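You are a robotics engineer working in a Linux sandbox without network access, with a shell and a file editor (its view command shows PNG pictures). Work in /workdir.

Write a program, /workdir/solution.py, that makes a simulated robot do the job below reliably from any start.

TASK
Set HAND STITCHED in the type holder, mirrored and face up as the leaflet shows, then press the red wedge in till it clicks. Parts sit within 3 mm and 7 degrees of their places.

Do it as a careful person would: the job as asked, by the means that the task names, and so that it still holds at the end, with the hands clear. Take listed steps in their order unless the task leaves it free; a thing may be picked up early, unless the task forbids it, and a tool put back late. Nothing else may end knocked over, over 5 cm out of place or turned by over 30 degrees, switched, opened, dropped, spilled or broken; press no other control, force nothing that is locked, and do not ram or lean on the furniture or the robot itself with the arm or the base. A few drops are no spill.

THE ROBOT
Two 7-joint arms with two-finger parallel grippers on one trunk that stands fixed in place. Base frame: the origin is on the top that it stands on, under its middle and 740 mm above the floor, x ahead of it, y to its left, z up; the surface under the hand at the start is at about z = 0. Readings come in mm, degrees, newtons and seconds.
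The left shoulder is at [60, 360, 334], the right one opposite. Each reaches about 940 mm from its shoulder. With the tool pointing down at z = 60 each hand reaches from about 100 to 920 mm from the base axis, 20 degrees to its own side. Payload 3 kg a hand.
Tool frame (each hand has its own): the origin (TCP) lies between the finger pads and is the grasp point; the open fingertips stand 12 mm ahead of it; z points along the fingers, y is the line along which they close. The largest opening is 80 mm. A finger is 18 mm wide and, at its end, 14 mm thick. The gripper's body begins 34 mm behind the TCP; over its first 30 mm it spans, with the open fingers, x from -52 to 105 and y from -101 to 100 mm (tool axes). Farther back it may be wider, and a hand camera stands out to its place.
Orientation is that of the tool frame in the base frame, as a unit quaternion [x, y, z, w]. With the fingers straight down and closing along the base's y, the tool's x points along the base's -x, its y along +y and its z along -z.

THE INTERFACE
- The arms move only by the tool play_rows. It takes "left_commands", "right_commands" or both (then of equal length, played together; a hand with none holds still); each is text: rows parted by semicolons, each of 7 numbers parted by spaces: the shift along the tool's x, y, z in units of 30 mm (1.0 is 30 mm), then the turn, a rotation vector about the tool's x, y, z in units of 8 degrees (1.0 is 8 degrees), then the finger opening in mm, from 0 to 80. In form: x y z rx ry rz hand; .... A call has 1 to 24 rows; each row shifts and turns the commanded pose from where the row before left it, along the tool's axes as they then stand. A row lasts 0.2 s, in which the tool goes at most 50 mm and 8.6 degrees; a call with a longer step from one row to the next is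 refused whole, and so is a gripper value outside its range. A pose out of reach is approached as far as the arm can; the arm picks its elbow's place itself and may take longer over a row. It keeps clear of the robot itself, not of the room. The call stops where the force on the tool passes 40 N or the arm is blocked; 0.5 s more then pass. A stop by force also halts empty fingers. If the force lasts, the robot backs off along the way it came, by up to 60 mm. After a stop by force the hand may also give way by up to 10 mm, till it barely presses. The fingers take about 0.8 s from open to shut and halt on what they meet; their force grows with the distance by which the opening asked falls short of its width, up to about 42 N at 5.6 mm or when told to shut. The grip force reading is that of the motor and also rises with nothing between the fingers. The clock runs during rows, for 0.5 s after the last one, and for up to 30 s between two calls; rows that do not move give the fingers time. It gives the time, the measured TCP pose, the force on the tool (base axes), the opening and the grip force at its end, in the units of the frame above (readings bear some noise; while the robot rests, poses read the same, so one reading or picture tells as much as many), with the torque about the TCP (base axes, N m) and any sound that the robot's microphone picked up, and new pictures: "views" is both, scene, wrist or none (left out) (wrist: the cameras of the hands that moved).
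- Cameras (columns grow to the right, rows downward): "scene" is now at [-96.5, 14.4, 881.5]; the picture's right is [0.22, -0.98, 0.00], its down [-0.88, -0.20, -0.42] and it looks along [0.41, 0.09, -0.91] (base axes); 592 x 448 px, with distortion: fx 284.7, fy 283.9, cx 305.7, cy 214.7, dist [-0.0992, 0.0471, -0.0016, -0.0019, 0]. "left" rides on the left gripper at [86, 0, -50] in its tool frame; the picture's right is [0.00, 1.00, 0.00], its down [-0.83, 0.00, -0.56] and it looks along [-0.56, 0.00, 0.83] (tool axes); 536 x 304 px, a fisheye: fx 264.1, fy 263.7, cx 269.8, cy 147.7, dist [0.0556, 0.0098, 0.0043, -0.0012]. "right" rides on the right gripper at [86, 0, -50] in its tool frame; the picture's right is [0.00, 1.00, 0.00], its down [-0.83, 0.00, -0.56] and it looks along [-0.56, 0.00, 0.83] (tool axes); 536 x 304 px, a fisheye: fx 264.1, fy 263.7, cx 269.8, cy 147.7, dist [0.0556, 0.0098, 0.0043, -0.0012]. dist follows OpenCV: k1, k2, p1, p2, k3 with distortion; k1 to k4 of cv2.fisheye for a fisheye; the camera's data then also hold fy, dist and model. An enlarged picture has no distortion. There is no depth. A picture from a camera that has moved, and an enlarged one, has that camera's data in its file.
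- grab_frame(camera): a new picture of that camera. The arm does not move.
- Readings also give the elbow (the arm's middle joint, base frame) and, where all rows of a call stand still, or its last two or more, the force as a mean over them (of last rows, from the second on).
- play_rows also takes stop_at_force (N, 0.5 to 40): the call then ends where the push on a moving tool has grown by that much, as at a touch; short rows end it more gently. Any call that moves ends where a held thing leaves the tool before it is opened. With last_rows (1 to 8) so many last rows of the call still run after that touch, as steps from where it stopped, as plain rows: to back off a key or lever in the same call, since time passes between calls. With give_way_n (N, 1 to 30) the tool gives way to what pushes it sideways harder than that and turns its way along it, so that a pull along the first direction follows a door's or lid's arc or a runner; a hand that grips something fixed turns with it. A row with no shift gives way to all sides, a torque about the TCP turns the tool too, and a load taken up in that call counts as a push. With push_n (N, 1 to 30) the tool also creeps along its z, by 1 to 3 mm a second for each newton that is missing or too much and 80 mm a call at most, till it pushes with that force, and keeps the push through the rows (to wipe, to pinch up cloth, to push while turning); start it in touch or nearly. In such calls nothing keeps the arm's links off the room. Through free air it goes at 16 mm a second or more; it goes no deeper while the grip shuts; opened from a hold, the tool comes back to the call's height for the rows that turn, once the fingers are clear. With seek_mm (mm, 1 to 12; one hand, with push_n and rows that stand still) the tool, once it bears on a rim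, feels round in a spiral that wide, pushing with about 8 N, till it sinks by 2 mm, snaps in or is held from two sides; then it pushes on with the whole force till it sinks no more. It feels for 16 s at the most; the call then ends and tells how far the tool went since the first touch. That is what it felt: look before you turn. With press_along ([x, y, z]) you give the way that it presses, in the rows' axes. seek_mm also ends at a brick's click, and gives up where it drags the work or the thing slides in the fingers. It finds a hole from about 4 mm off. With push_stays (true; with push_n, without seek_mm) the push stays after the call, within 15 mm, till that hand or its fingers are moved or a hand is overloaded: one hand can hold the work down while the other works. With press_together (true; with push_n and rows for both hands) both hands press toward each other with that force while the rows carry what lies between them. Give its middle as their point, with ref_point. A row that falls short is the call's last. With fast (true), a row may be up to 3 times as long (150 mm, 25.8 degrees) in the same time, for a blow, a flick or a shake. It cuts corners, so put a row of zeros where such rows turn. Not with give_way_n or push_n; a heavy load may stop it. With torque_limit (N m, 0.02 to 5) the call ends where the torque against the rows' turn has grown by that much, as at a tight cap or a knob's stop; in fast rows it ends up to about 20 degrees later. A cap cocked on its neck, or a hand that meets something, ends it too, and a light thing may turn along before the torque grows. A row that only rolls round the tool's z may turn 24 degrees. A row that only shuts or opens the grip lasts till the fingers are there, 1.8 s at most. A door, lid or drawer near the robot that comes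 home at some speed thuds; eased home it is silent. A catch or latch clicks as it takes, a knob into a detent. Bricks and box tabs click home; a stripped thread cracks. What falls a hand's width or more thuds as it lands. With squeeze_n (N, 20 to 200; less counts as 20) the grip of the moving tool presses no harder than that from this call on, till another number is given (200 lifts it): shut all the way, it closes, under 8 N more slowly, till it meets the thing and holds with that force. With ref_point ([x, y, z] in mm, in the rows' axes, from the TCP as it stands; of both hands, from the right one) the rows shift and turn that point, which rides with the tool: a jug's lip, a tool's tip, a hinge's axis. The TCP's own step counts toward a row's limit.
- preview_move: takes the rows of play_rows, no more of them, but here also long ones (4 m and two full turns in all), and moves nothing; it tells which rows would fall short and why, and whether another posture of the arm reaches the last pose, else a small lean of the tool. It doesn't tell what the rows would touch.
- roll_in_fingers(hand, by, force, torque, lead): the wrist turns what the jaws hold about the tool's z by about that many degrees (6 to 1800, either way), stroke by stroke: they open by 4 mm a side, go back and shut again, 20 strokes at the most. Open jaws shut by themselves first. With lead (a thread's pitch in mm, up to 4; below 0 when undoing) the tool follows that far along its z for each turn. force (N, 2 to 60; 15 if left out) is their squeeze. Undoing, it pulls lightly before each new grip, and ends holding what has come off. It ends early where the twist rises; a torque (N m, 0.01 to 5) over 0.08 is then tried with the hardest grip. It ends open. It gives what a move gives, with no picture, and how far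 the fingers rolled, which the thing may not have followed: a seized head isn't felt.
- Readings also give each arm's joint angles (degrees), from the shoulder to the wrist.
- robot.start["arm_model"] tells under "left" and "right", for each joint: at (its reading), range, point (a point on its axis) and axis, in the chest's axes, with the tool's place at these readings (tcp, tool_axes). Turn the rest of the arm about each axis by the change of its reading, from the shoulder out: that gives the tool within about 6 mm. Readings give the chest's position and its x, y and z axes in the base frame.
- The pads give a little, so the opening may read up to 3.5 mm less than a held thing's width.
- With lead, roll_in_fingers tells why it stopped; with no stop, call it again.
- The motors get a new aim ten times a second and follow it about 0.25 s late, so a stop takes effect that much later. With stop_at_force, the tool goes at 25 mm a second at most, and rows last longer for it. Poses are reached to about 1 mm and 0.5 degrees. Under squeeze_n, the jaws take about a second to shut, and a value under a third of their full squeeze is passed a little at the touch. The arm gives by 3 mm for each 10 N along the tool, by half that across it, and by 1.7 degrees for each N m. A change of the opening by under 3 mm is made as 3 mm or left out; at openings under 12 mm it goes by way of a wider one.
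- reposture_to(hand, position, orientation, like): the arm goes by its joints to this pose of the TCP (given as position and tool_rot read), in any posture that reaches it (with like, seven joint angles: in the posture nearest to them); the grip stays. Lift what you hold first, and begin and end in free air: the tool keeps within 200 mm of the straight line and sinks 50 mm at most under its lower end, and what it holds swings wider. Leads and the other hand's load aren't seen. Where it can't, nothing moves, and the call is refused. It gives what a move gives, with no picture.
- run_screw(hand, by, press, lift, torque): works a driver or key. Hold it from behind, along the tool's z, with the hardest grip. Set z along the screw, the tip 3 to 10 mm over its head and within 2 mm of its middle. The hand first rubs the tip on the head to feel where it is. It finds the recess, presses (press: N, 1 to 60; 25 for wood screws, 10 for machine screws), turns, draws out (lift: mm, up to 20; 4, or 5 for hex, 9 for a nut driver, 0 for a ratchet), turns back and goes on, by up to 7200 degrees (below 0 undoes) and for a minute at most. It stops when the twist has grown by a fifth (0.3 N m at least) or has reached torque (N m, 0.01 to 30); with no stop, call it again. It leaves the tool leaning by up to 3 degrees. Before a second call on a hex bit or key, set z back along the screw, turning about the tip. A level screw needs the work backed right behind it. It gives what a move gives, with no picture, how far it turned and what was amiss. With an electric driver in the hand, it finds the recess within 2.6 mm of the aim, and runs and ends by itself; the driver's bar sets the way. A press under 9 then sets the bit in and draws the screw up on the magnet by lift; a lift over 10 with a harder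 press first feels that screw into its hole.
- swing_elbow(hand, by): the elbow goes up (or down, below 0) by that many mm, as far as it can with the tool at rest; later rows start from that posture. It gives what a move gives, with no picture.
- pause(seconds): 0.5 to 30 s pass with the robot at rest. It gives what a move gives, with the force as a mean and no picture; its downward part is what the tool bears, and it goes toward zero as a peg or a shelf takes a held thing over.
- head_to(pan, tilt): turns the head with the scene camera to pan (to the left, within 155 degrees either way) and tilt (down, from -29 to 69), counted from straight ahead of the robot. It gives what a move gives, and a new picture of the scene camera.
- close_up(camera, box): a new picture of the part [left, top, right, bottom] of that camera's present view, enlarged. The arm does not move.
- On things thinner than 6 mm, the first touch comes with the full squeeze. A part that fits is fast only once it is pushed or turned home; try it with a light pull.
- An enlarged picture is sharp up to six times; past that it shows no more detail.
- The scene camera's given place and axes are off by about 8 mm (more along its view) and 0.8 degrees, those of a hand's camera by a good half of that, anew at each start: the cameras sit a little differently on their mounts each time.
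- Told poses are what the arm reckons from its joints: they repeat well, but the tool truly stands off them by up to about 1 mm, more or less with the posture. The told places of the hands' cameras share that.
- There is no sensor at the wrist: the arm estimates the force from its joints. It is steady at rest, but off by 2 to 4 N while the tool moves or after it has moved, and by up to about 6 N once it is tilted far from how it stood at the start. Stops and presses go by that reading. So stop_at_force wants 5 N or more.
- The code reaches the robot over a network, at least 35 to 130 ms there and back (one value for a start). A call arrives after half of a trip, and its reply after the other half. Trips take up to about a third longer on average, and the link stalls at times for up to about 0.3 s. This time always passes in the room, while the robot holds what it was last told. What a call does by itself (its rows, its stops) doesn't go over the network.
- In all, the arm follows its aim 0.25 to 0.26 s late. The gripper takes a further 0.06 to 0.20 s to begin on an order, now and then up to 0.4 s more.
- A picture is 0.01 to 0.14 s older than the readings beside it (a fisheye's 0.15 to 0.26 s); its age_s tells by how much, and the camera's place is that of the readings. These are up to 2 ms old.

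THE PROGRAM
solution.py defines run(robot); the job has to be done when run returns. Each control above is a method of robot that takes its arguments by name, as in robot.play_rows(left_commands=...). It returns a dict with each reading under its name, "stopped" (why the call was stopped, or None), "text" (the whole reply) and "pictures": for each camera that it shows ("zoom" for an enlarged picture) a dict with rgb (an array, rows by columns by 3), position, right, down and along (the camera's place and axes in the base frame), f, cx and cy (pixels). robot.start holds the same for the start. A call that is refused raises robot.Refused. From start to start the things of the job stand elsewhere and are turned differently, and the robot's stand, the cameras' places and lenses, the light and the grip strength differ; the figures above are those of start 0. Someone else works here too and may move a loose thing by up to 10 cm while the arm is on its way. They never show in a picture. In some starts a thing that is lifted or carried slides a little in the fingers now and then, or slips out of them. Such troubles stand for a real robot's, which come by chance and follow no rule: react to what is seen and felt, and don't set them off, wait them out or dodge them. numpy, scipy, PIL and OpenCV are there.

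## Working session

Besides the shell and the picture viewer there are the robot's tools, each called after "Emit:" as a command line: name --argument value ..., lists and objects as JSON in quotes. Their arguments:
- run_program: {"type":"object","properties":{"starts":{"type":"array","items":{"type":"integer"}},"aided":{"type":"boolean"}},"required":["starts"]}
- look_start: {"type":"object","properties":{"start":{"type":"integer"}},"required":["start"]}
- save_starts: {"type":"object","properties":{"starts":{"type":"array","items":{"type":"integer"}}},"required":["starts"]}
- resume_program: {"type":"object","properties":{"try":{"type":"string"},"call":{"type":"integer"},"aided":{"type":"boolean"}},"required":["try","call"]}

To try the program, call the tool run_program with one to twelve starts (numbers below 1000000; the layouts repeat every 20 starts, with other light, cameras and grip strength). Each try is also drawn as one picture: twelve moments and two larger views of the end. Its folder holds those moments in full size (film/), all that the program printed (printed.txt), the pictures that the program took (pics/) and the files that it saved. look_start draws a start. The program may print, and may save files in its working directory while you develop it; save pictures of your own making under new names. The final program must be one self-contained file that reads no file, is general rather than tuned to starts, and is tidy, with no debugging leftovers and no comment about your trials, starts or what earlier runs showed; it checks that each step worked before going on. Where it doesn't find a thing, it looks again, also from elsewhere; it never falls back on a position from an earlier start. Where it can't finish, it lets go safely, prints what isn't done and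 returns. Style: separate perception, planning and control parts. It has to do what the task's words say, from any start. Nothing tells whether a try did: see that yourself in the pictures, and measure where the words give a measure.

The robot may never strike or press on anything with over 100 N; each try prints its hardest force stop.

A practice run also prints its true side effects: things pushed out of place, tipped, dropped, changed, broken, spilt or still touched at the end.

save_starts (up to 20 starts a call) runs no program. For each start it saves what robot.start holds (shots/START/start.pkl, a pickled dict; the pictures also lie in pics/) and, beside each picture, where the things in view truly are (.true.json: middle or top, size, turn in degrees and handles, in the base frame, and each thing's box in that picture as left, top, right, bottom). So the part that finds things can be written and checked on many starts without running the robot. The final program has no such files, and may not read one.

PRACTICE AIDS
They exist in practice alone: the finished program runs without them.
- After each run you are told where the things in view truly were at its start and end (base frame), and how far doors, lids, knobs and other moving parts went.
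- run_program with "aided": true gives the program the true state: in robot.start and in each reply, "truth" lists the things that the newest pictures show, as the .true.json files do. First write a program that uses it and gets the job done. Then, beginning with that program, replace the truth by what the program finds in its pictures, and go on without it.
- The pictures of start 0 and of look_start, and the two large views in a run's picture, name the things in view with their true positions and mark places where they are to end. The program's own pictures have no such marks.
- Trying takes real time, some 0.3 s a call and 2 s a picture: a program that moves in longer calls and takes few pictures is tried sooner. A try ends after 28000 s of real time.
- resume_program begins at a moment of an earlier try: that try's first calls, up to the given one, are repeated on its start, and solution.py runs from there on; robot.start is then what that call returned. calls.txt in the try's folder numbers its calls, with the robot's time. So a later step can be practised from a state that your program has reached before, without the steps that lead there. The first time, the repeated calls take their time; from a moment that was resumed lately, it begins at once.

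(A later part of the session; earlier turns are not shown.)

```bash
cd /workdir && cat src/28_pieces.py src/29_fallen.py
```

```text
# ======================================================================================
# Perception: the pieces
# ======================================================================================

PIXEL = 0.5  # mm per pixel of a piece's close map
FACE_MARGIN = (1.2, 0.8)  # left out round a face, where other things may show
GLYPH_YAWS = tuple(np.arange(0.0, 360.0, 7.5))
LYING = (turn(y=90), turn(y=90) @ turn(z=90))
FACE_DOWN = turn(x=180)
KINDS = {"brass": (UNREAD, "I"), "steel": (SPACER,), "red": (WEDGE,)}  # the blocks that differ in shape


def square_map(reach, pixel):
    steps = np.arange(-reach, reach + pixel / 2, pixel)
    return grid(steps, steps, [0.0])[:, :, 0]


def metal_maps(view, points):
    """How much each point looks like brass, steel and red paint; nan where it is hidden."""
    hues = sample(view.hues, view.project(points))
    shown = in_sight(view, points)
    red, blue = hues[..., 0], hues[..., 1]
    wooden = shown & (red - blue > 0.2)
    ground_red, ground_blue = np.median(hues[wooden], axis=0)[:2] if wooden.sum() > 50 else (0.25, -0.3)
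    warmth = (red - blue) / (ground_red - ground_blue)
    maps = {
        "brass": np.clip((ground_blue - blue - 0.12) / 0.15, 0, 1) * (red < 0.75),
        "steel": np.clip((0.72 - warmth) / 0.3, 0, 1),
        "red": np.clip((red + blue - 0.25) / 0.3, 0, 1) * (red > 0.45),
    }
    return {metal: np.where(shown, values, np.nan).astype(np.float32) for metal, values in maps.items()}


def glyph(letter):
    """The mirrored letter on its type's face, at 10 pixels per mm round pixel (120, 120)."""
    canvas = np.zeros((241, 241), np.float32)
    cv2.polylines(canvas, [np.int32(np.multiply(line, [-10, 10]) + 120) for line in STROKES[letter]], False, 1.0, 23)
    canvas[:60] = canvas[181:] = 0
    return canvas


def glyph_edges(letter, eye):
    """Points and directions on the outline that the raised letter shows to an eye, in its type's frame."""
    outlines, _ = cv2.findContours(np.uint8(glyph(letter)), cv2.RETR_LIST, cv2.CHAIN_APPROX_NONE)
    face = SHAPES[letter].half[2]
    rings = [np.insert((outline[::14, 0] - 120) / 10, 2, face, axis=1) for outline in outlines]
    points, directions = along_segments([pair for ring in rings for pair in loop(ring)], 2.0)
    far_side = (np.cross(UP, directions) * (eye - points)).sum(1) < 0
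    return points + RELIEF * np.outer(far_side, UP), directions


@lru_cache(maxsize=None)
def glyph_bank(letters, yaws):
    """Each mirrored letter at each yaw, as a zero-mean unit pattern, and the mask of its type's face."""
    patterns, masks = [], []
    for letter in letters:
        canvas = cv2.GaussianBlur(glyph(letter), (0, 0), 5)
        for yaw in yaws:
            local = apply(turn(z=-yaw), square_map(10.0, PIXEL))[..., :2]
            mask = (np.abs(local) < SHAPES[letter].half[:2] - FACE_MARGIN).all(-1).ravel()
            values = sample(canvas, local * 10 + 120).ravel()
            patterns.append(unit(mask * (values - values[mask].mean())))
            masks.append(mask)
    return np.float32(patterns), np.float32(masks)


def read_face(view, piece, reach, letters, yaws):
    """The type whose letter shows best near a standing piece, with the correlation as its match."""
    patterns, masks = glyph_bank(letters, yaws)
    points = apply(piece.pose, square_map(10.0 + reach, PIXEL) + UP * (piece.shape.half[2] + 0.7 * RELIEF))
    shades = cv2.GaussianBlur(sample(view.tones, view.project(points))[..., 1], (0, 0), 0.6)
    windows = np.lib.stride_tricks.sliding_window_view(shades - shades.mean(), (41, 41)).reshape(-1, 41 * 41)
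    spread = windows**2 @ masks.T - (windows @ masks.T) ** 2 / masks.sum(1)
    scores = windows @ patterns.T / np.sqrt(spread + 0.2)
    spot, pattern = np.unravel_index(scores.argmax(), scores.shape)
    letter, yaw = divmod(pattern, len(yaws))
    step = shift(*square_map(reach, PIXEL).reshape(-1, 3)[spot]) @ turn(z=yaws[yaw])
    return Piece(letters[letter], piece.pose @ step, float(scores.max()))


def silhouette(piece, eye, middle, reach, pixel):
    """The part of a level map that the piece's own colour covers; steel sides only mirror the ground."""
    parts = [apply(piece.pose, part) for part in piece.shape.parts]
    if piece.shape.metal == "steel":
        parts = [parts[0][parts[0][:, 2] > parts[0][:, 2].max() - 1.9]]
    mask = np.zeros((round(2 * reach / pixel) + 1,) * 2, np.uint8)
    for part in parts:
        flat = eye + (part - eye) * (middle[2] - eye[2]) / (part[:, 2:] - eye[2])
        corners = np.int32(((flat - middle)[:, 1::-1] + reach) / pixel * 16)
        cv2.fillConvexPoly(mask, cv2.convexHull(corners), 1, shift=4)
    return mask.astype(np.float32)


def by_outline(view, metal, middle, level):
    """For each way in which a piece of that metal can rest, the pose whose outline suits best."""
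    colour = metal_maps(view, middle + square_map(38.0, PIXEL))[metal]
    if metal == "brass":
        colour = np.maximum(colour, ndimage.grey_closing(np.nan_to_num(colour), size=(9, 9)))
    colour = np.nan_to_num(colour - 0.5)
    found = []
    for kind in KINDS[metal]:
        for rest in (np.eye(4), *LYING[:1 if kind == WEDGE else 2], FACE_DOWN):
            options = []
            for yaw in range(0, 360 if kind == WEDGE and rest is LYING[0] else 180, 10):
                piece = Piece(kind, shift(*middle) @ turn(z=yaw) @ rest).resting(level)
                mask = silhouette(piece, view.camera[:3, 3], middle, 28.0, PIXEL)
                gain = cv2.matchTemplate(colour, mask, cv2.TM_CCORR)
                step = square_map(10.0, PIXEL).reshape(-1, 3)[gain.argmax()]
                step *= (view.camera[2, 3] - piece.place[2]) / (view.camera[2, 3] - middle[2])
                options.append((gain.max() * PIXEL**2, Piece(kind, shift(*step) @ piece.pose, gain.max() / mask.sum())))
            found.append(max(options, key=lambda option: option[0]))
    return found


def shown_edges(view, piece, boxes):
    points, directions, normals = piece.shape.edges
    eye = apply(inverse(piece.pose), view.camera[:3, 3])
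    toward = unit(eye - points)
    facing = (normals * toward[:, None]).sum(2) > 0.05
    faint = facing.all(1) & ((normals[:, 0] * normals[:, 1]).sum(1) > 0.7) & (piece.shape.metal != "steel")
    shown = facing.any(1) & ~faint & in_sight(view, apply(piece.pose, points), boxes)
    height, radius = piece.shape.knob
    if piece.kind in STROKES:
        height, radius = RELIEF, 6.0
    if height:
        raised = (piece.pose @ shift(z=piece.shape.half[2]), (-radius, -radius, 0), (radius, radius, height))
        shown &= ~hidden(view.camera[:3, 3], apply(piece.pose, points), [raised])
    if piece.kind in STROKES and toward[0, 2] > 0.15:
        letter, strokes = glyph_edges(piece.kind, eye)
        points, directions = np.vstack([points, letter]), np.vstack([directions, strokes])
        shown = np.concatenate([shown, in_sight(view, apply(piece.pose, letter), boxes)])
    return points[shown], directions[shown]


def fit_resting(view, piece, boxes=()):
    """The piece, moved on its level to where its edges are seen, with the share of them found."""
    points, directions = shown_edges(view, piece, boxes)
    if len(points) < 25:
        return Piece(piece.kind, piece.pose, 0.0)

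    def moved(step):
        return piece.moved(shift(step[0], step[1]) @ turn(z=step[2])).pose

    step, (matches,) = fit_edges([(view, points, directions)], lambda step: [(moved(step), view.camera)],
                                 (1.5, 1.5, 6.0), (1.6, 1.0, 0.6))
    return Piece(piece.kind, moved(step), float(matches.mean()))


def identify(view, metal, middle, level, boxes):
    """The piece resting on that level that best suits a patch of that metal's colour, or None."""
    outlines = by_outline(view, metal, middle, level)
    top = max(gain for gain, _ in outlines)
    if top < 35.0:
        return None
    if metal == "brass":
        stand = max((option for option in outlines if option[1].upright), key=lambda option: option[0])[1]
        read = read_face(view, stand, 6.0, "".join(STROKES), GLYPH_YAWS)
        found = fit_resting(view, read, boxes)
        if read.match > 0.66 and found.match > 0.45:
            return found
    fits = []
    for gain, piece in outlines:
        if gain > 0.75 * top and piece.match > 0.25 and not (metal == "brass" and piece.upright):
            fit = fit_resting(view, piece, boxes)
            fits.append((fit.match + 1.5 * gain / top + 0.04 * fit.upright, fit))
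    return max(fits, key=lambda option: option[0])[1] if fits else None


def find_pieces(view, around, reach, bench):
    """The pieces, not yet known to the bench, that a view shows within reach of a point."""
    middle, eye = np.array([*around[:2], 14.0]), view.camera[:3, 3]
    points = middle + square_map(reach + 30.0, 1.0)
    on_plate = eye + (points - eye) * (PLATE[2] - eye[2]) / (middle[2] - eye[2])
    alike = {"brass": False, "red": within(bench.holder @ MARK, on_plate, 10.0, 7.0),
             "steel": within(bench.holder, on_plate, PLATE[0] + 5.0, PLATE[1] + 5.0)}
    pieces, covered = [], np.zeros(points.shape[:2], np.float32)

    def cover(piece):
        mask = silhouette(piece, eye, middle, reach + 30.0, 1.0)
        np.maximum(covered, cv2.dilate(mask, np.ones((5, 5))), out=covered)

    for piece in bench.row + bench.loose:
        cover(piece)
    for metal, colour in sorted(metal_maps(view, points).items()):
        colour = np.nan_to_num(colour) * (1 - covered) * (1 - alike[metal])
        labels, _ = ndimage.label(ndimage.binary_opening(colour > 0.5, iterations=2))
        colour[ndimage.binary_dilation((np.bincount(labels.ravel()) > 2600)[labels] & (labels > 0), iterations=6)] = 0
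        tried = np.linalg.norm(points - middle, axis=2) > reach * 1.42
        for _ in range(40):
            strength = cv2.GaussianBlur(colour * (1 - covered), (0, 0), 4.0) * ~tried
            if strength.max() < 0.3:
                break
            spot = points.reshape(-1, 3)[strength.argmax()]
            tried |= np.linalg.norm(points - spot, axis=2) < 10.0
            level, boxes = bench.level_at(spot), bench.boxes() + [other.box for other in pieces]
            piece = None if level is None else identify(view, metal, spot, level, boxes)
            if piece is None or not in_sight(view, piece.corners).all():
                continue
            if not bench.is_free(piece.place):
                piece = Piece(KINDS[metal][0], shift(*spot), 0.0).resting(level)
            if all(np.linalg.norm(piece.place - other.place) > 8.0 for other in pieces):
                pieces.append(piece)
                cover(piece)
    return pieces


# ======================================================================================
# Perception: a fallen piece, in any pose, from close views from several sides
# ======================================================================================

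CUBE = 21  # half the side of a piece's edge pattern, in cells of 1 mm
ROAM = 18  # how far from the given point a fallen piece is sought


@lru_cache(maxsize=None)
def attitudes():
    """Evenly spread turns of a block, leaving out those that give the same outline."""
    turns = Rotation.random(20000, random_state=0).as_matrix()
    return turns[(turns[:, 2, 2] > 0) & (turns[:, 2, 1] > 0)]


def attitude_support(view, shape, middle, offsets, boxes):
    """How much picture edge lies under a block's edges, for each attitude and each offset from the middle."""
    centre, scale = view.project(middle), view.scale(middle)
    span = CUBE + 2 * ROAM
    pixels = centre + scale * square_map(span, 1.0)[..., :2]
    grain = sample(cv2.GaussianBlur(view.grain, (0, 0), 0.6 * scale), pixels)
    grain[hidden(view.camera[:3, 3], view.on_level(pixels, middle[2] + 5.0), boxes)] = 0.0
    points, directions, normals = (part[::2] for part in shape.edges)
    eyes = (view.camera[:3, 3] - middle) @ attitudes()
    shown = (np.einsum("pfk,ak->apf", normals, unit(eyes)) > 0.1).any(2)
    ends = [view.project(middle + end @ attitudes().transpose(0, 2, 1)) for end in (points, points + 0.1 * directions)]
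    cells = np.clip(np.round((ends[0] - centre) / scale).astype(int) + CUBE, 0, 2 * CUBE)
    patterns = np.zeros((len(eyes), 2 * CUBE + 1, 2 * CUBE + 1, 2), np.float32)
    patterns[np.nonzero(shown)[0], cells[shown][:, 0], cells[shown][:, 1]] = doubled((ends[1] - ends[0])[shown])
    windows = np.lib.stride_tricks.sliding_window_view(grain, patterns.shape[1:])[:, :, 0]
    steps = np.clip(np.round((view.project(middle + offsets) - centre) / scale).astype(int), -2 * ROAM, 2 * ROAM) + 2 * ROAM
    used, index = np.unique(steps, axis=0, return_inverse=True)
    support = patterns.reshape(len(eyes), -1) @ windows[used[:, 0], used[:, 1]].reshape(len(used), -1).T
    return support[:, index.ravel()]


def fit_free(views, piece, boxes):
    """The piece, moved in any way to where its edges are seen, with the share of them found."""
    for reaches in ((2.0, 1.3), (0.9, 0.6)):
        sightings = [(view, *shown_edges(view, piece, boxes)) for view in views]
        if min(len(points) for _, points, _ in sightings) < 10:
            return Piece(piece.kind, piece.pose, 0.0)

        def arrange(step):
            cameras = [view.camera @ shift(*slip) for view, slip in zip(views, step[6:].reshape(-1, 2))]
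            return [(nudged(piece.pose, step[:6]), camera) for camera in cameras]

        step, matches = fit_edges(sightings, arrange, (3.0,) * 3 + (10.0,) * 3 + (0.4,) * 2 * len(views), reaches)
        piece = Piece(piece.kind, nudged(piece.pose, step[:6]), float(np.concatenate(matches).mean()))
    return piece


def locate(views, metal, middle, bench):
    """The piece of that metal near a point, other than the known ones, or None."""
    steps = np.arange(-ROAM, ROAM + 0.1, 1.5)
    offsets = grid(steps, steps, steps).reshape(-1, 3)
    offsets = offsets[(np.linalg.norm(offsets, axis=1) <= ROAM) & bench.is_free(middle + offsets)]
    boxes, fits = bench.boxes(), []
    for kind in KINDS[metal] if len(offsets) else ():
        support = sum(attitude_support(view, SHAPES[kind], middle, offsets, boxes) for view in views)
        best, scores = support.argmax(1), support.max(1)
        for _ in range(4):
            axes, offset = attitudes()[scores.argmax()], offsets[best[scores.argmax()]]
            found = fit_free(views, Piece(kind, pose(middle + offset, axes)), boxes)
            fits += [found, fit_free(views, Piece(kind, found.pose @ FACE_DOWN), boxes)]
            scores[np.abs((attitudes() * axes).sum(1)).min(1) > 0.95] = -np.inf
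    fits = [fit for fit in fits if fit.match > 0.6 and bench.is_free(fit.place)]
    found = max(fits, key=lambda fit: fit.match - 0.12 * (fit.kind == "I"), default=None)
    if found and metal == "brass" and abs(found.pose[2, 2]) > 0.9:
        stand = found if found.pose[2, 2] > 0 else Piece(found.kind, found.pose @ FACE_DOWN)
        reads = [read_face(view, stand, 1.5, "".join(STROKES), (0.0, 180.0)) for view in views]
        read = max(reads, key=lambda read: read.match)
        return read if read.match > 0.66 else found
    return found
```

```bash
cd /workdir && cat src/30_checks.py src/38_bench.py
```

```text
# ======================================================================================
# Perception: checking a piece where it is expected
# ======================================================================================


def find_again(view, piece, boxes):
    """A loose piece as a close view shows it, within a few mm of where it is expected; or None."""
    if piece.kind in STROKES and piece.upright:
        read = read_face(view, piece, 6.0, piece.kind, (-7.5, 0.0, 7.5))
        found = fit_resting(view, read, boxes)
        return found if read.match > 0.55 and found.match > 0.5 else None
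    fits, offsets = [], square_map(4.5, 0.5).reshape(-1, 3)
    for guess in [piece] + [Piece(SPACER, piece.pose @ FACE_DOWN)] * (piece.kind == SPACER and piece.upright):
        points, directions = shown_edges(view, guess, boxes)
        if len(points):
            support = edge_support(view, apply(guess.pose, points), directions @ guess.pose[:3, :3].T, offsets, 0.4)
            fits.append(fit_resting(view, guess.moved(shift(*offsets[support.argmax()])), boxes))
    return max((fit for fit in fits if fit.match > 0.5), key=lambda fit: fit.match + 0.05 * fit.upright, default=None)


def fit_held(view, held, play):
    """The piece between the fingers, in the tool's frame; it may have slid by about play (mm)."""
    view = view.placed(np.eye(4), view.mount)
    points, directions = shown_edges(view, held, ())
    if len(points) < 25:
        return Piece(held.kind, held.pose, 0.0)
    steps = np.arange(-2 * play, 2 * play + 0.1, 0.5)
    offsets = grid(steps, [0.0], steps).reshape(-1, 3)
    options = []
    for pitch in np.arange(-6 * play, 6 * play + 0.1, 3.0):
        frame = held.moved(turn(y=pitch)).pose
        support = edge_support(view, apply(frame, points), directions @ frame[:3, :3].T, offsets, 0.25)
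        support -= 0.3 * (offsets**2).sum(1) / play**2 + 0.03 * (pitch / play) ** 2
        options.append((support.max(), shift(*offsets[support.argmax()]) @ frame))
    rough = Piece(held.kind, max(options, key=lambda option: option[0])[1])
    points, directions = shown_edges(view, rough, ())

    def moved(step):
        return rough.moved(shift(*step[:3]) @ turn(y=step[3])).pose

    step, (matches,) = fit_edges([(view, points, directions)], lambda step: [(moved(step), view.camera)],
                                 (0.5, 0.3, 0.5, 2.0), (0.9, 0.5))
    return Piece(held.kind, moved(step), float(matches.mean()))


def rim_likeness(view, holder, piece):
    """Whether a piece's top, in hue or in brightness, is like the holder's blue plate (0) or its steel rim (1)."""
    looks = []
    for ys, z in ((range(-5, 6, 2), piece.corners[:, 2].max()), ((-24, -22, 22, 24), PLATE[2]), ((-12, 12), RIM_OUTSIDE[2])):
        points = grid(piece.place[0] + np.linspace(-1.0, 3.5, 6), ys, [z]).reshape(-1, 3)
        red, blue, light = sample(view.hues, view.project(apply(holder, points))).T
        looks.append([np.median(red - blue), np.median(light)])
    top, plate, rim = np.array(looks)
    return ((top - plate) / np.maximum(rim - plate, [0.06, 0.4])).max()


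def find_set(view, holder, index):
    """The piece at that place of the line, in the holder's frame, or None."""
    nominal = line_piece(index)
    piece = nominal.carried_by(holder)
    if piece.shape.metal == "brass":
        found = read_face(view, piece, 5.0, piece.kind, (0.0,)).seen_from(holder)
        return found if found.match > 0.55 and abs(found.place[1]) < 2.0 else None
    x, y, z = piece.shape.half
    points, directions = along_segments([[(end, -y, z), (end, y, z)] for end in (-x, x)], 1.0, 1.0)
    steps = np.arange(-4.0 if index else -2.0, 6.1, 0.25)
    support = edge_support(view, apply(piece.pose, points), directions @ holder[:3, :3].T,
                           np.outer(steps, holder[:3, 0]), 0.3) / len(points) - 0.015 * steps**2
    found = Piece(piece.kind, nominal.pose @ shift(steps[support.argmax()]), support.max())
    if piece.kind == SPACER:
        shown = rim_likeness(view, holder, nominal) > 0.45
    else:
        knob = apply(holder @ found.pose, square_map(3.0, 1.0) + UP * piece.shape.corners[:, 2].max())
        shown = np.median(sample(view.hues, view.project(knob))[..., 0]) > 0.4
    return found if shown and found.match > 0.3 else None


# ======================================================================================
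# Planning: what is known, and what the arms can reach
# ======================================================================================


@dataclass
class Bench:
    """What is known to be on the table. The first count pieces of the line are set."""

    holder: np.ndarray
    trays: list
    clutter: np.ndarray
    loose: list = field(default_factory=list)
    count: int = 0

    @property
    def row(self):
        return [line_piece(index).carried_by(self.holder) for index in range(self.count)]

    def level_at(self, point):
        """The height of what a piece would rest on there, or None on clutter."""
        if within(self.holder, point, *PLATE[:2]):
            return PLATE[2]
        if any(within(tray, point, TRAY_HALF, TRAY_HALF) for tray in self.trays):
            return TRAY_FLOOR
        cell = np.clip(np.round((point - TABLE[0, 0])[:2] / CELL).astype(int), 0, np.array(self.clutter.shape) - 1)
        return None if self.clutter[tuple(cell)] > 0 else 0.0

    def boxes(self, without=None):
        """Everything that may hide a piece from view."""
        return holder_boxes(self.holder) + [piece.box for piece in self.row + self.loose if piece is not without]

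    def is_free(self, points):
        """Whether a further piece could have its middle at these points."""
        free = points[..., 2] > np.where(within(self.holder, points, *PLATE[:2]), PLATE[2], 0.0) + 2.0
        for piece in self.row + self.loose:
            free &= (np.abs(apply(inverse(piece.pose), points)) > piece.shape.half + 2.5).any(-1)
        return free

    def is_plain(self, piece):
        """Whether one view is enough for a piece: it is clearly seen to stand, and not on any step."""
        if piece.match < 0.65 or not piece.upright or within(self.holder, piece.place, PLATE[0] + 6, PLATE[1] + 6):
            return False
        inside = [within(tray, piece.place, TRAY_HALF - 12, TRAY_HALF - 12) for tray in self.trays]
        near = [within(tray, piece.place, TRAY_HALF + 8, TRAY_HALF + 8) for tray in self.trays]
        return inside == near

    def candidates(self, kind):
        """The loose pieces of that kind, or else those that may turn out to be."""
        known = [piece for piece in self.loose if piece.kind == kind]
        unread = [piece for piece in self.loose if piece.shape.metal == "brass" and not piece.upright]
        return known or (unread if SHAPES[kind].metal == "brass" else [])

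    def missing(self):
        """The metals of those pieces, still to be set, that have not been seen."""
        lack = Counter(LINE[self.count:]) - Counter(piece.kind for piece in self.loose)
        metals = Counter(SHAPES[kind].metal for kind in lack.elements())
        return set(metals - Counter(piece.shape.metal for piece in self.loose if piece.kind == UNREAD))


def box_surface(low, high, spacing):
    axes = [np.linspace(first, last, int(np.ceil((last - first) / spacing)) + 1) for first, last in zip(low, high)]
    points = grid(*axes).reshape(-1, 3)
    return points[((points == low) | (points == high)).any(1)]


# The gripper's body, its rear box, the camera and the wrist, in the tool's frame.
HAND_BOXES = (
    ((-22, -104, -56), (22, 104, -33)), ((-34, -104, -105), (34, 104, -56)), ((-56, -55, -88), (-22, 55, -46)),
    ((66, -24, -64), (97, 24, -47)), ((30, -24, -105), (112, 24, -63)), ((-48, -48, -250), (48, 48, -105)),
)


@lru_cache(maxsize=None)
def hand_points(opening):
    """Points all over the hand, in the tool's frame."""
    fingers = [apply(frame, box_surface(low, high, 4.0 if high[2] > 0 else 7.0))
               for frame, low, high in finger_boxes(np.eye(4), opening)]
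    return np.vstack(fingers + [box_surface(low, high, 11.0 if high[2] > -100 else 30.0) for low, high in HAND_BOXES])


class Terrain:
    """Height maps of the table in 1 mm cells: of the work itself, and of the roughly known rest."""

    CORNER, SIZE = np.array([-30.0, -620.0]), (780, 1400)
    ROOM = ((20.0, -515.0), (690.0, 760.0))  # the hands keep within this

    def __init__(self, bench, bases, without=None):
        heights = np.zeros(self.SIZE, np.float32)
        solids = [apply(tray, rectangle(half, half, top)) for tray in bench.trays
                  for half, top in ((TRAY_HALF + 1, TRAY_RIM), (TRAY_HALF - 6, TRAY_FLOOR))]
        solids += [apply(bench.holder, rectangle(*part)) for part in (PLATE, RIM_OUTSIDE)]
        solids += [piece.corners for piece in bench.row + bench.loose if piece is not without]
        for corners in solids:
            outline = cv2.convexHull(np.int32((corners[:, :2] - self.CORNER)[:, ::-1] * 16))
            cv2.fillConvexPoly(heights, outline, float(corners[:, 2].max()), shift=4)
        self.near, self.wide = self.grown(heights, 1), self.grown(heights, 4)
        rough = np.full(self.SIZE, 900.0, np.float32)
        low, high = self.cells(np.array(self.ROOM)).T
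        rough[low[0]:high[0], low[1]:high[1]] = 0.0
        clutter = np.kron(self.grown(bench.clutter, 2), np.ones((int(CELL),) * 2, np.float32))
        x, y = self.cells(TABLE[0, 0] - CELL / 2)
        part = rough[x:x + clutter.shape[0], y:y + clutter.shape[1]]
        np.maximum(part, clutter, out=part)
        for base in bases:
            cv2.circle(rough, self.cells(base)[::-1].tolist(), 97, 480.0, -1)
        self.rough = np.where(rough > 0, rough, -100.0)

    @staticmethod
    def grown(heights, cells):
        return cv2.dilate(heights, cv2.getStructuringElement(cv2.MORPH_ELLIPSE, (2 * cells + 1,) * 2))

    def cells(self, points):
        cells = np.clip(np.round(points[..., :2] - self.CORNER).astype(int), 0, np.array(self.SIZE) - 1)
        return np.moveaxis(cells, -1, 0)

    def clearances(self, tools, points):
        """For each tool pose, how high the points stay over the three maps: near, wide and rough."""
        tools = np.array(tools)
        placed = points @ tools[:, :3, :3].transpose(0, 2, 1) + tools[:, None, :3, 3]
        cells = tuple(self.cells(placed))
        return [(placed[..., 2] - heights[cells]).min(1) for heights in (self.near, self.wide, self.rough)]
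```

```bash
cd /workdir && cat src/40_arm.py src/45_planner.py
```

```text
class ArmModel:
    """Forward and inverse kinematics of one arm, for many poses at a time."""

    REST = np.array([0.0, 15.0, 0.0, 110.0, 0.0, 60.0, -45.0])
    STIFFNESS = np.array([0.1, 0.3, 1.5, 0.3, 0.6, 0.3, 0.1]) / 90.0**2
    SEEDS = ((0, 20, 0, 120, 0), (-50, -20, 70, 160, 50), (50, -20, -70, 160, -50))

    def __init__(self, start, hand):
        model = start["arm_model"][hand]
        chest = pose(start["chest position"], np.array(start["chest axes"]).T)
        self.at = np.array(model["at"])
        self.limits = np.array(model["range"])
        self.points = apply(chest, model["point"])
        self.axes = unit(np.array(model["axis"]) @ chest[:3, :3].T)
        tool_axes = Rotation.from_matrix(np.array(model["tool_axes"]).T).as_matrix()
        self.tool = chest @ pose(model["tcp"], tool_axes)
        self.shoulder = self.points[0]
        self.sense = np.sign(self.axes[0, 2])

    def forward(self, joints):
        """The tool poses, and each joint's point and axis."""
        frames = np.tile(np.eye(4), (len(joints), 1, 1))
        points, axes = [], []
        for point, axis, angles in zip(self.points, self.axes, (joints - self.at).T):
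            points.append(frames[:, :3, :3] @ point + frames[:, :3, 3])
            axes.append(frames[:, :3, :3] @ axis)
            link = np.tile(np.eye(4), (len(joints), 1, 1))
            link[:, :3, :3] = Rotation.from_rotvec(np.outer(angles, axis), degrees=True).as_matrix()
            link[:, :3, 3] = point - link[:, :3, :3] @ point
            frames = frames @ link
        return frames @ self.tool, np.stack(points, 1), np.stack(axes, 1)

    def strain(self, joints):
        """How awkward each posture is, and the gradient of that."""
        low = 6.0 * np.exp((self.limits[:, 0] - joints) / 7.0)
        high = 6.0 * np.exp((joints - self.limits[:, 1]) / 7.0)
        stretch = np.zeros_like(joints)
        stretch[:, 3] = np.exp((42.0 - joints[:, 3]) / 7.0)
        bend = joints - self.REST
        value = (low + high + stretch + self.STIFFNESS * bend**2).sum(1)
        return value, (high - low - stretch) / 7.0 + 2.0 * self.STIFFNESS * bend

    def refine(self, joints, targets, rounds=45):
        for index in range(rounds):
            tools, points, axes = self.forward(joints)
            spin = Rotation.from_matrix(targets[:, :3, :3] @ tools[:, :3, :3].transpose(0, 2, 1))
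            error = np.hstack([(targets - tools)[:, :3, 3] / 300.0, spin.as_rotvec()])
            swing = np.cross(axes, tools[:, None, :3, 3] - points) / 300.0
            jacobian = np.concatenate([swing, axes], 2).transpose(0, 2, 1)
            gram = jacobian @ jacobian.transpose(0, 2, 1) + 1e-3 * np.eye(6)
            ease = -np.clip(2.5 * self.strain(joints)[1], -0.1, 0.1) * (index < rounds - 10)
            rest = error - (jacobian @ ease[..., None])[..., 0]
            step = ease + (jacobian.transpose(0, 2, 1) @ np.linalg.solve(gram, rest[..., None]))[..., 0]
            step /= np.maximum(1.0, np.abs(step).max(1, keepdims=True) / 0.3)
            joints = np.clip(joints + np.degrees(step), *self.limits.T)
        return joints, np.linalg.norm(error, axis=1) < 0.004

    def solve(self, targets):
        """The easiest posture for each pose and its strain, which is infinite out of reach."""
        targets = np.array(targets)
        away = targets[:, :2, 3] - self.shoulder[:2]
        bearing = np.degrees(np.arctan2(away[:, 1], away[:, 0]))
        yaws = np.array([heading(target) for target in targets])
        roll = wrap(self.sense * (bearing - yaws), self.limits[6].mean())
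        seeds = []
        for seed in self.SEEDS:
            joints = np.tile([*seed, 40.0, 0.0], (len(targets), 1))
            joints[:, 0] += self.sense * bearing
            joints[:, 6] = roll
            seeds.append(joints)
        joints, reached = self.refine(np.vstack(seeds), np.tile(targets, (len(seeds), 1, 1)))
        strain = np.where(reached, self.strain(joints)[0], np.inf).reshape(len(seeds), -1)
        best, index = strain.argmin(0), np.arange(len(targets))
        return joints.reshape(len(seeds), -1, 7)[best, index], strain[best, index]

    def lowest_joint(self, joints):
        """How high the lowest of the elbow and wrist joints is."""
        return self.forward(np.atleast_2d(joints))[1][:, 2:6, 2].min(1)

    def sweep(self, here, roll, path, step):
        """Poses in steps from here through the path; the tool yaws the way that its roll allows."""
        poses = []
        for goal in path:
            bearings = [np.arctan2(*(end[:2, 3] - self.shoulder[:2])[::-1]) for end in (here, goal)]
            swept = np.degrees(bearings[1] - bearings[0])
            yaw = wrap(heading(goal) - heading(here))
            if abs(yaw) + abs(swept) > 20.0:
                yaw = wrap(yaw, swept - self.sense * (self.limits[6].mean() - roll))
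            roll += self.sense * (swept - yaw)
            tilt = difference(turn(z=yaw) @ here, goal)[3:]
            travel = goal[:3, 3] - here[:3, 3]
            count = int(np.ceil(max(np.linalg.norm(travel) / step, np.hypot(yaw, np.linalg.norm(tilt)) / 8.0) - 1e-6))
            for part in np.arange(1, count + 1) / max(count, 1):
                poses.append(pose(here[:3, 3] + travel * part, (turn(z=yaw * part) @ here @ turn(*tilt * part))[:3, :3]))
            here = goal
        return poses


# ======================================================================================
# Planning: views, grips and routes
# ======================================================================================

GRIP_HEIGHT = 23.0  # of the TCP over the foot of a standing piece, which keeps the fingers over the rim
FINGERTIP = 12.0  # how far ahead of the TCP the fingers end
PAD_DEPTH = 7.0  # how far ahead of the TCP the pads hold it
FINGER_ROOM = 9.0  # the fingers open by this much more than a piece's width
HOVER = 48.0  # the height over a grip from which the hand looks at it
LEANS = (-35.0, 50.0)  # how far the hand can lean with its fingers at the table
TUMBLES = ((45.0, LEANS[0]), (-30.0, LEANS[1]))  # the leans at which a piece is taken up and put down


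def looking_at(point, yaw, lean, distance):
    """The tool pose whose camera has that point in its middle."""
    tool = tool_pose((0, 0, 0), yaw, lean)
    return shift(*(point - apply(tool @ NOMINAL_MOUNT, [0, 0, distance]))) @ tool


def width_in(held):
    return float(np.ptp(held.corners[:, 1]))


def in_fingers(tool, piece):
    """The piece in the tool's frame, once the pads have squared and centred it."""
    held = piece.seen_from(tool)
    axis = held.pose[:3, np.abs(held.pose[1, :3]).argmax()]
    spin = Rotation.align_vectors([[0.0, np.sign(axis[1]), 0.0]], [axis])[0].as_matrix()
    pads = shift(z=PAD_DEPTH)
    held = held.carried_by(pads @ pose(axes=spin) @ inverse(pads))
    return held.moved(shift(y=-held.place[1]))


def opening_for(tool, piece):
    return round(width_in(in_fingers(tool, piece)) + FINGER_ROOM)


def pitch_of(piece):
    """By how much a piece is turned about y from resting flat."""
    x, _, z = piece.pose[:3, np.abs(piece.pose[2, :3]).argmax()]
    return float(np.degrees(np.arctan(x / z)))


def closings(piece):
    """The tool's yaws and rolls at which the fingers close square on two faces of a piece."""
    axes = np.vstack([piece.pose[:3, :3].T, -piece.pose[:3, :3].T])
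    return [np.degrees([np.arctan2(-x, y), -np.arcsin(z)]) for x, y, z in axes if abs(z) < 0.75]


def level_yaws(piece):
    """The tool's four yaws at which the fingers close square on a resting piece."""
    axis = piece.pose[:3, np.abs(piece.pose[2, :3]).argmin()]
    return np.degrees(np.arctan2(axis[1], axis[0])) + np.arange(0.0, 360.0, 90.0)


@dataclass
class Carry:
    """One piece taken up at one tool pose and put down at another; sets: into the line."""

    cost: float
    hand: str
    piece: Piece
    pick: np.ndarray
    put: np.ndarray
    sets: bool = False

    @property
    def outcome(self):
        return in_fingers(self.pick, self.piece).carried_by(self.put)


def cost_of(carry):
    return carry.cost


class Planner:
    """Chooses hands and poses. A cost under about 1 is easy; an infinite one is impossible."""

    def __init__(self, arms):
        self.arms = arms
        self.bench = None
        self.failures = []  # (hand, tool pose) at which something went wrong
        self.setbacks = 0  # since the last progress; the more there are, the more the choices vary
        self.dice = np.random.default_rng(0)

    def terrain(self, without=None):
        return Terrain(self.bench, [arm.shoulder for arm in self.arms.values()], without)

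    def costs(self, hand, tools, opening, terrain):
        """The cost of each pose: the arm's strain and how near the hand comes to other things."""
        near, wide, rough = terrain.clearances(tools, hand_points(opening))
        costs = np.where((near > 1.0) & (rough > -3.0), (wide < 1.5) + np.exp((3.0 - rough.clip(-3.0)) / 3.0), np.inf)
        free = np.flatnonzero(np.isfinite(costs))
        if len(free):
            joints, strain = self.arms[hand].solve([tools[index] for index in free])
            costs[free] += strain + np.exp((150.0 - self.arms[hand].lowest_joint(joints)) / 15.0)
        for name, failed in self.failures:
            if name == hand:
                costs += [2.0 * (np.abs(difference(failed, tool)) < 20.0).all() for tool in tools]
        variation = self.dice.uniform(0.0, 0.4 * max(self.setbacks - 1, 0), len(costs))
        return np.where(costs < 8.0, costs + variation, np.inf)

    def best_of(self, tools, extra, opening, busy):
        """The hand and the pose among these that cost least, or None."""
        terrain, options = self.terrain(), []
        for hand in HANDS:
            costs = self.costs(hand, tools, opening, terrain) + extra
            options.append((costs.min() + 0.4 * (hand != busy), hand, tools[costs.argmin()]))
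        cost, hand, tool = min(options, key=lambda option: option[0])
        return (hand, tool) if np.isfinite(cost) else None

    def view(self, point, distance, busy, leans, tried):
        """The hand and the tool pose for a look at a point, from another side than the yaws tried; or None."""
        angles = list(product(range(0, 360, 15), leans))
        tools = [looking_at(point, yaw, lean, distance) for yaw, lean in angles]
        extra = [0.02 * (leans[0] - lean) + sum(max(0.0, 5.0 - abs(wrap(yaw - other)) / 16) for other in tried)
                 for yaw, lean in angles]
        return self.best_of(tools, extra, 80, busy)

    def press(self, busy):
        """The hand and the tool pose at which shut fingers are just over the wedge's knob, or None."""
        wedge = self.bench.row[-1]
        point = (*wedge.place[:2], wedge.corners[:, 2].max() + FINGERTIP + 3.0)
        return self.best_of([tool_pose(point, yaw) for yaw in level_yaws(wedge)], 0.0, 0, busy)

    def settings(self, piece):
        """The ways to carry a standing piece straight into its place in the line.

        The fingers are wider than the piece, so they take it off its middle, clear of its neighbour.
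        """
        goal = line_piece(self.bench.count).carried_by(self.bench.holder)
        aside = 9.7 - piece.shape.half[0] if self.bench.count else 0.0
        grips = [tool_pose((aside, 0, GRIP_HEIGHT - piece.shape.half[2]), yaw) for yaw in (0.0, 180.0)]
        pairs = [(twin @ grip, goal.pose @ grip) for twin in piece.twins() for grip in grips]
        opening, terrain = round(piece.shape.size[1] + FINGER_ROOM), self.terrain(piece)
        options = []
        for hand in HANDS:
            picks = self.costs(hand, [pick for pick, _ in pairs], opening, terrain)
            puts = self.costs(hand, [shift(5.0 * goal.pose[0, 0], 5.0 * goal.pose[1, 0], 1.0) @ put
                                     for _, put in pairs], opening, terrain)
            options += [Carry(cost, hand, piece, *pair, True) for cost, pair in zip(picks + puts, pairs)]
        return options

    def free_spots(self, piece, terrain):
        """Points with room round them, as near to the piece as that allows, and a cost for each."""
        spots = grid(np.arange(230.0, 421.0, 20.0), np.arange(-300.0, 401.0, 20.0), [0.0]).reshape(-1, 3)
        cells = tuple(terrain.cells(spots))
        spots[:, 2] = terrain.near[cells]
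        taken = (terrain.near > TRAY_FLOOR) | (terrain.rough > 0)
        room = cv2.distanceTransform(np.uint8(~taken), cv2.DIST_L2, 5)[cells]
        costs = np.where(room > 25.0, np.clip(1 - room / 60.0, 0, 1) + np.linalg.norm(spots - piece.place, axis=1) / 600, np.inf)
        chosen = []
        while len(chosen) < 12 and np.isfinite(costs.min()):
            chosen.append((costs.min(), spots[costs.argmin()]))
            costs[np.linalg.norm(spots - chosen[-1][1], axis=1) < 35.0] = np.inf
        return chosen

    def put_downs(self, piece, grips):
        """The ways to take a piece up and put it down elsewhere; a grip is (cost, tool pose, later lean)."""
        terrain, options = self.terrain(piece), []
        spots = self.free_spots(piece, terrain)
        for hand in HANDS:
            usable = []
            for opening in {opening_for(pick, piece) for _, pick, _ in grips}:
                alike = [grip for grip in grips if opening_for(grip[1], piece) == opening]
                costs = self.costs(hand, [pick for _, pick, _ in alike], opening, terrain)
                usable += [(cost + grip[0], *grip[1:], opening) for cost, grip in zip(costs, alike) if cost < np.inf]
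            for cost, pick, lean, opening in sorted(usable, key=lambda grip: grip[0])[:2] if spots else ():
                held, puts, extra = in_fingers(pick, piece), [], []
                lean = np.clip(lean - pitch_of(held.carried_by(tool_pose((0, 0, 0), 0.0, lean))), *LEANS)
                for yaw in range(-180, 180, 30):
                    tool = tool_pose((0, 0, 0), heading(pick) + yaw, lean)
                    there = held.carried_by(tool)
                    puts += [shift(*spot - [*there.place[:2], there.foot]) @ tool for _, spot in spots]
                    extra += [cost + spot_cost + abs(yaw) / 900.0 for spot_cost, _ in spots]
                costs = self.costs(hand, puts, opening, terrain) + extra
                options += [Carry(total, hand, piece, pick, put) for total, put in zip(costs, puts)]
        return options

    def tumbles(self, piece):
        """The ways to turn a piece by about a right angle, toward standing, between two leans of the hand."""
        grips, top = [], piece.corners[:, 2].max()
        for yaw in level_yaws(piece):
            ahead = turn(z=yaw)[:3, 0]
            for lean, later in TUMBLES:
                down = -np.sign(lean) * ahead
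                if down @ piece.pose[:3, 2] < -0.5 or piece.pose[2, 2] < -0.5:
                    end = ((piece.corners - piece.place) @ down).max()
                    point = piece.place + down * (end - min(22.0, 2 * end + 6.0))
                    grips.append((0.0, tool_pose((*point[:2], max(piece.foot + 17.5, top - 2.0)), yaw, lean), later))
        return self.put_downs(piece, grips)

    def transfers(self, piece):
        """The ways to move a piece to a free spot; in a tight spot the hand is tilted, or takes it higher up."""
        top, terrain, grips = piece.corners[:, 2].max(), self.terrain(piece), []
        pads = (*piece.place[:2], piece.foot + np.clip(top - piece.foot - PAD_DEPTH, 7.5, 15.0))
        for yaw, square in closings(piece):
            tilts = [tilt for tilt in product((0, 25), range(-30, 31, 6), (0, -5, 5)) if abs(tilt[1] - square) < 22.0]
            tools = [tool_pose(pads, yaw, lean) @ turn(x=roll) @ shift(aside, 0, -PAD_DEPTH) for lean, roll, aside in tilts]
            opening = opening_for(tool_pose(pads, yaw) @ turn(x=square), piece)
            rises = np.maximum(1.1 - terrain.clearances(tools, hand_points(opening))[0], 0.0) if tools else []
            for tool, rise, (lean, roll, aside) in zip(tools, rises, tilts):
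                if pads[2] + rise < top + 1.5:
                    cost = lean / 40 + ((roll - square) / 15) ** 2 + abs(aside) / 10 + rise / 4 + abs(piece.pose[:3, 2] @ tool[:3, 1])
                    grips.append((cost, shift(z=rise) @ tool, lean))
        return self.put_downs(piece, grips)

    def advances(self, piece):
        options = self.settings(piece) if piece.upright else self.tumbles(piece) if piece.flat else []
        return sorted((carry for carry in options if np.isfinite(carry.cost)), key=cost_of)

    def detour(self, piece):
        """The best transfer after which the piece can be advanced, or None."""
        options = []
        for carry in sorted(self.transfers(piece), key=cost_of)[:40:4]:
            if np.isfinite(carry.cost) and len(options) < 3:
                before = piece.pose
                piece.pose = carry.outcome.pose
                options += [replace(carry, cost=carry.cost + then.cost + 1.0) for then in self.advances(piece)[:1]]
                piece.pose = before
        return min(options, key=cost_of, default=None)

    def ways(self, pieces):
        options = [carry for piece in pieces for carry in self.advances(piece)[:4]]
        if min(map(cost_of, options), default=np.inf) > 3.0:
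            options += filter(None, map(self.detour, pieces))
        return options

    def clearings(self, pieces):
        """The ways to move a neighbour off that hinders one of the pieces. Spare types are left alone."""
        options, loose = [], self.bench.loose
        for other in loose:
            near = [piece for piece in pieces if 0 < np.linalg.norm(piece.place - other.place) < 60.0]
            move = near and other.kind in LINE and min(self.transfers(other), key=cost_of, default=None)
            if move and np.isfinite(move.cost):
                self.bench.loose = [piece for piece in loose if piece is not other]
                options += [replace(move, cost=move.cost + then.cost + 1.0) for then in self.ways(near)]
                self.bench.loose = loose
        return options

    def next_carry(self, busy):
        """The best step toward setting the next piece of the line, or None. What fell on the holder goes first."""
        strays = [piece for piece in self.bench.loose if within(self.bench.holder, piece.place, *PLATE[:2])]
        options = [carry for piece in strays for carry in self.transfers(piece) if np.isfinite(carry.cost)]
        if not options:
            pieces = self.bench.candidates(LINE[self.bench.count])
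            options = self.ways(pieces)
            if min(map(cost_of, options), default=np.inf) > 6.0:
                options += self.clearings(pieces)
        return min(options, key=lambda carry: carry.cost + 0.3 * (carry.hand != busy), default=None)

    def route(self, hand, start, roll, goal, opening, held=None):
        """Poses that lead to the goal over everything, as low as that can be done."""
        terrain, points = self.terrain(), hand_points(opening)
        if held:
            points = np.vstack([points, apply(held.pose, box_surface(*held.box[1:], 4.0))])
        _, wide, rough = terrain.clearances([start, goal], points)
        margins = min(6.0, wide.min()), min(10.0, rough.min())
        alike = np.linalg.norm(difference(start, goal)[3:]) < 40.0
        options = []
        for height in (0.0, 90.0, 120.0, 160.0, 220.0, 300.0):
            first, last = (at_height(end, max(end[2, 3], height)) for end in (start, goal))
            ways = [[] if alike else [upright(first), upright(last)]]
            for side in (0.5, 0.2, 0.8):
                y, z = (first + side * (last - first))[1:3, 3]
                near, far = (pose((320.0, y, z), end[:3, :3]) for end in (start, goal))
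                ways.append([near, upright(near), upright(far), far])
            for way in ways:
                path = [first, *way, last, goal]
                _, wide, rough = terrain.clearances(self.arms[hand].sweep(start, roll, path, 15.0) + [goal], points)
                lack = max(margins[0] - wide.min(), margins[1] - rough.min())
                if lack < 0.5:
                    return path
                options.append((lack + height / 100.0, path))
        return min(options, key=lambda option: option[0])[1]
```

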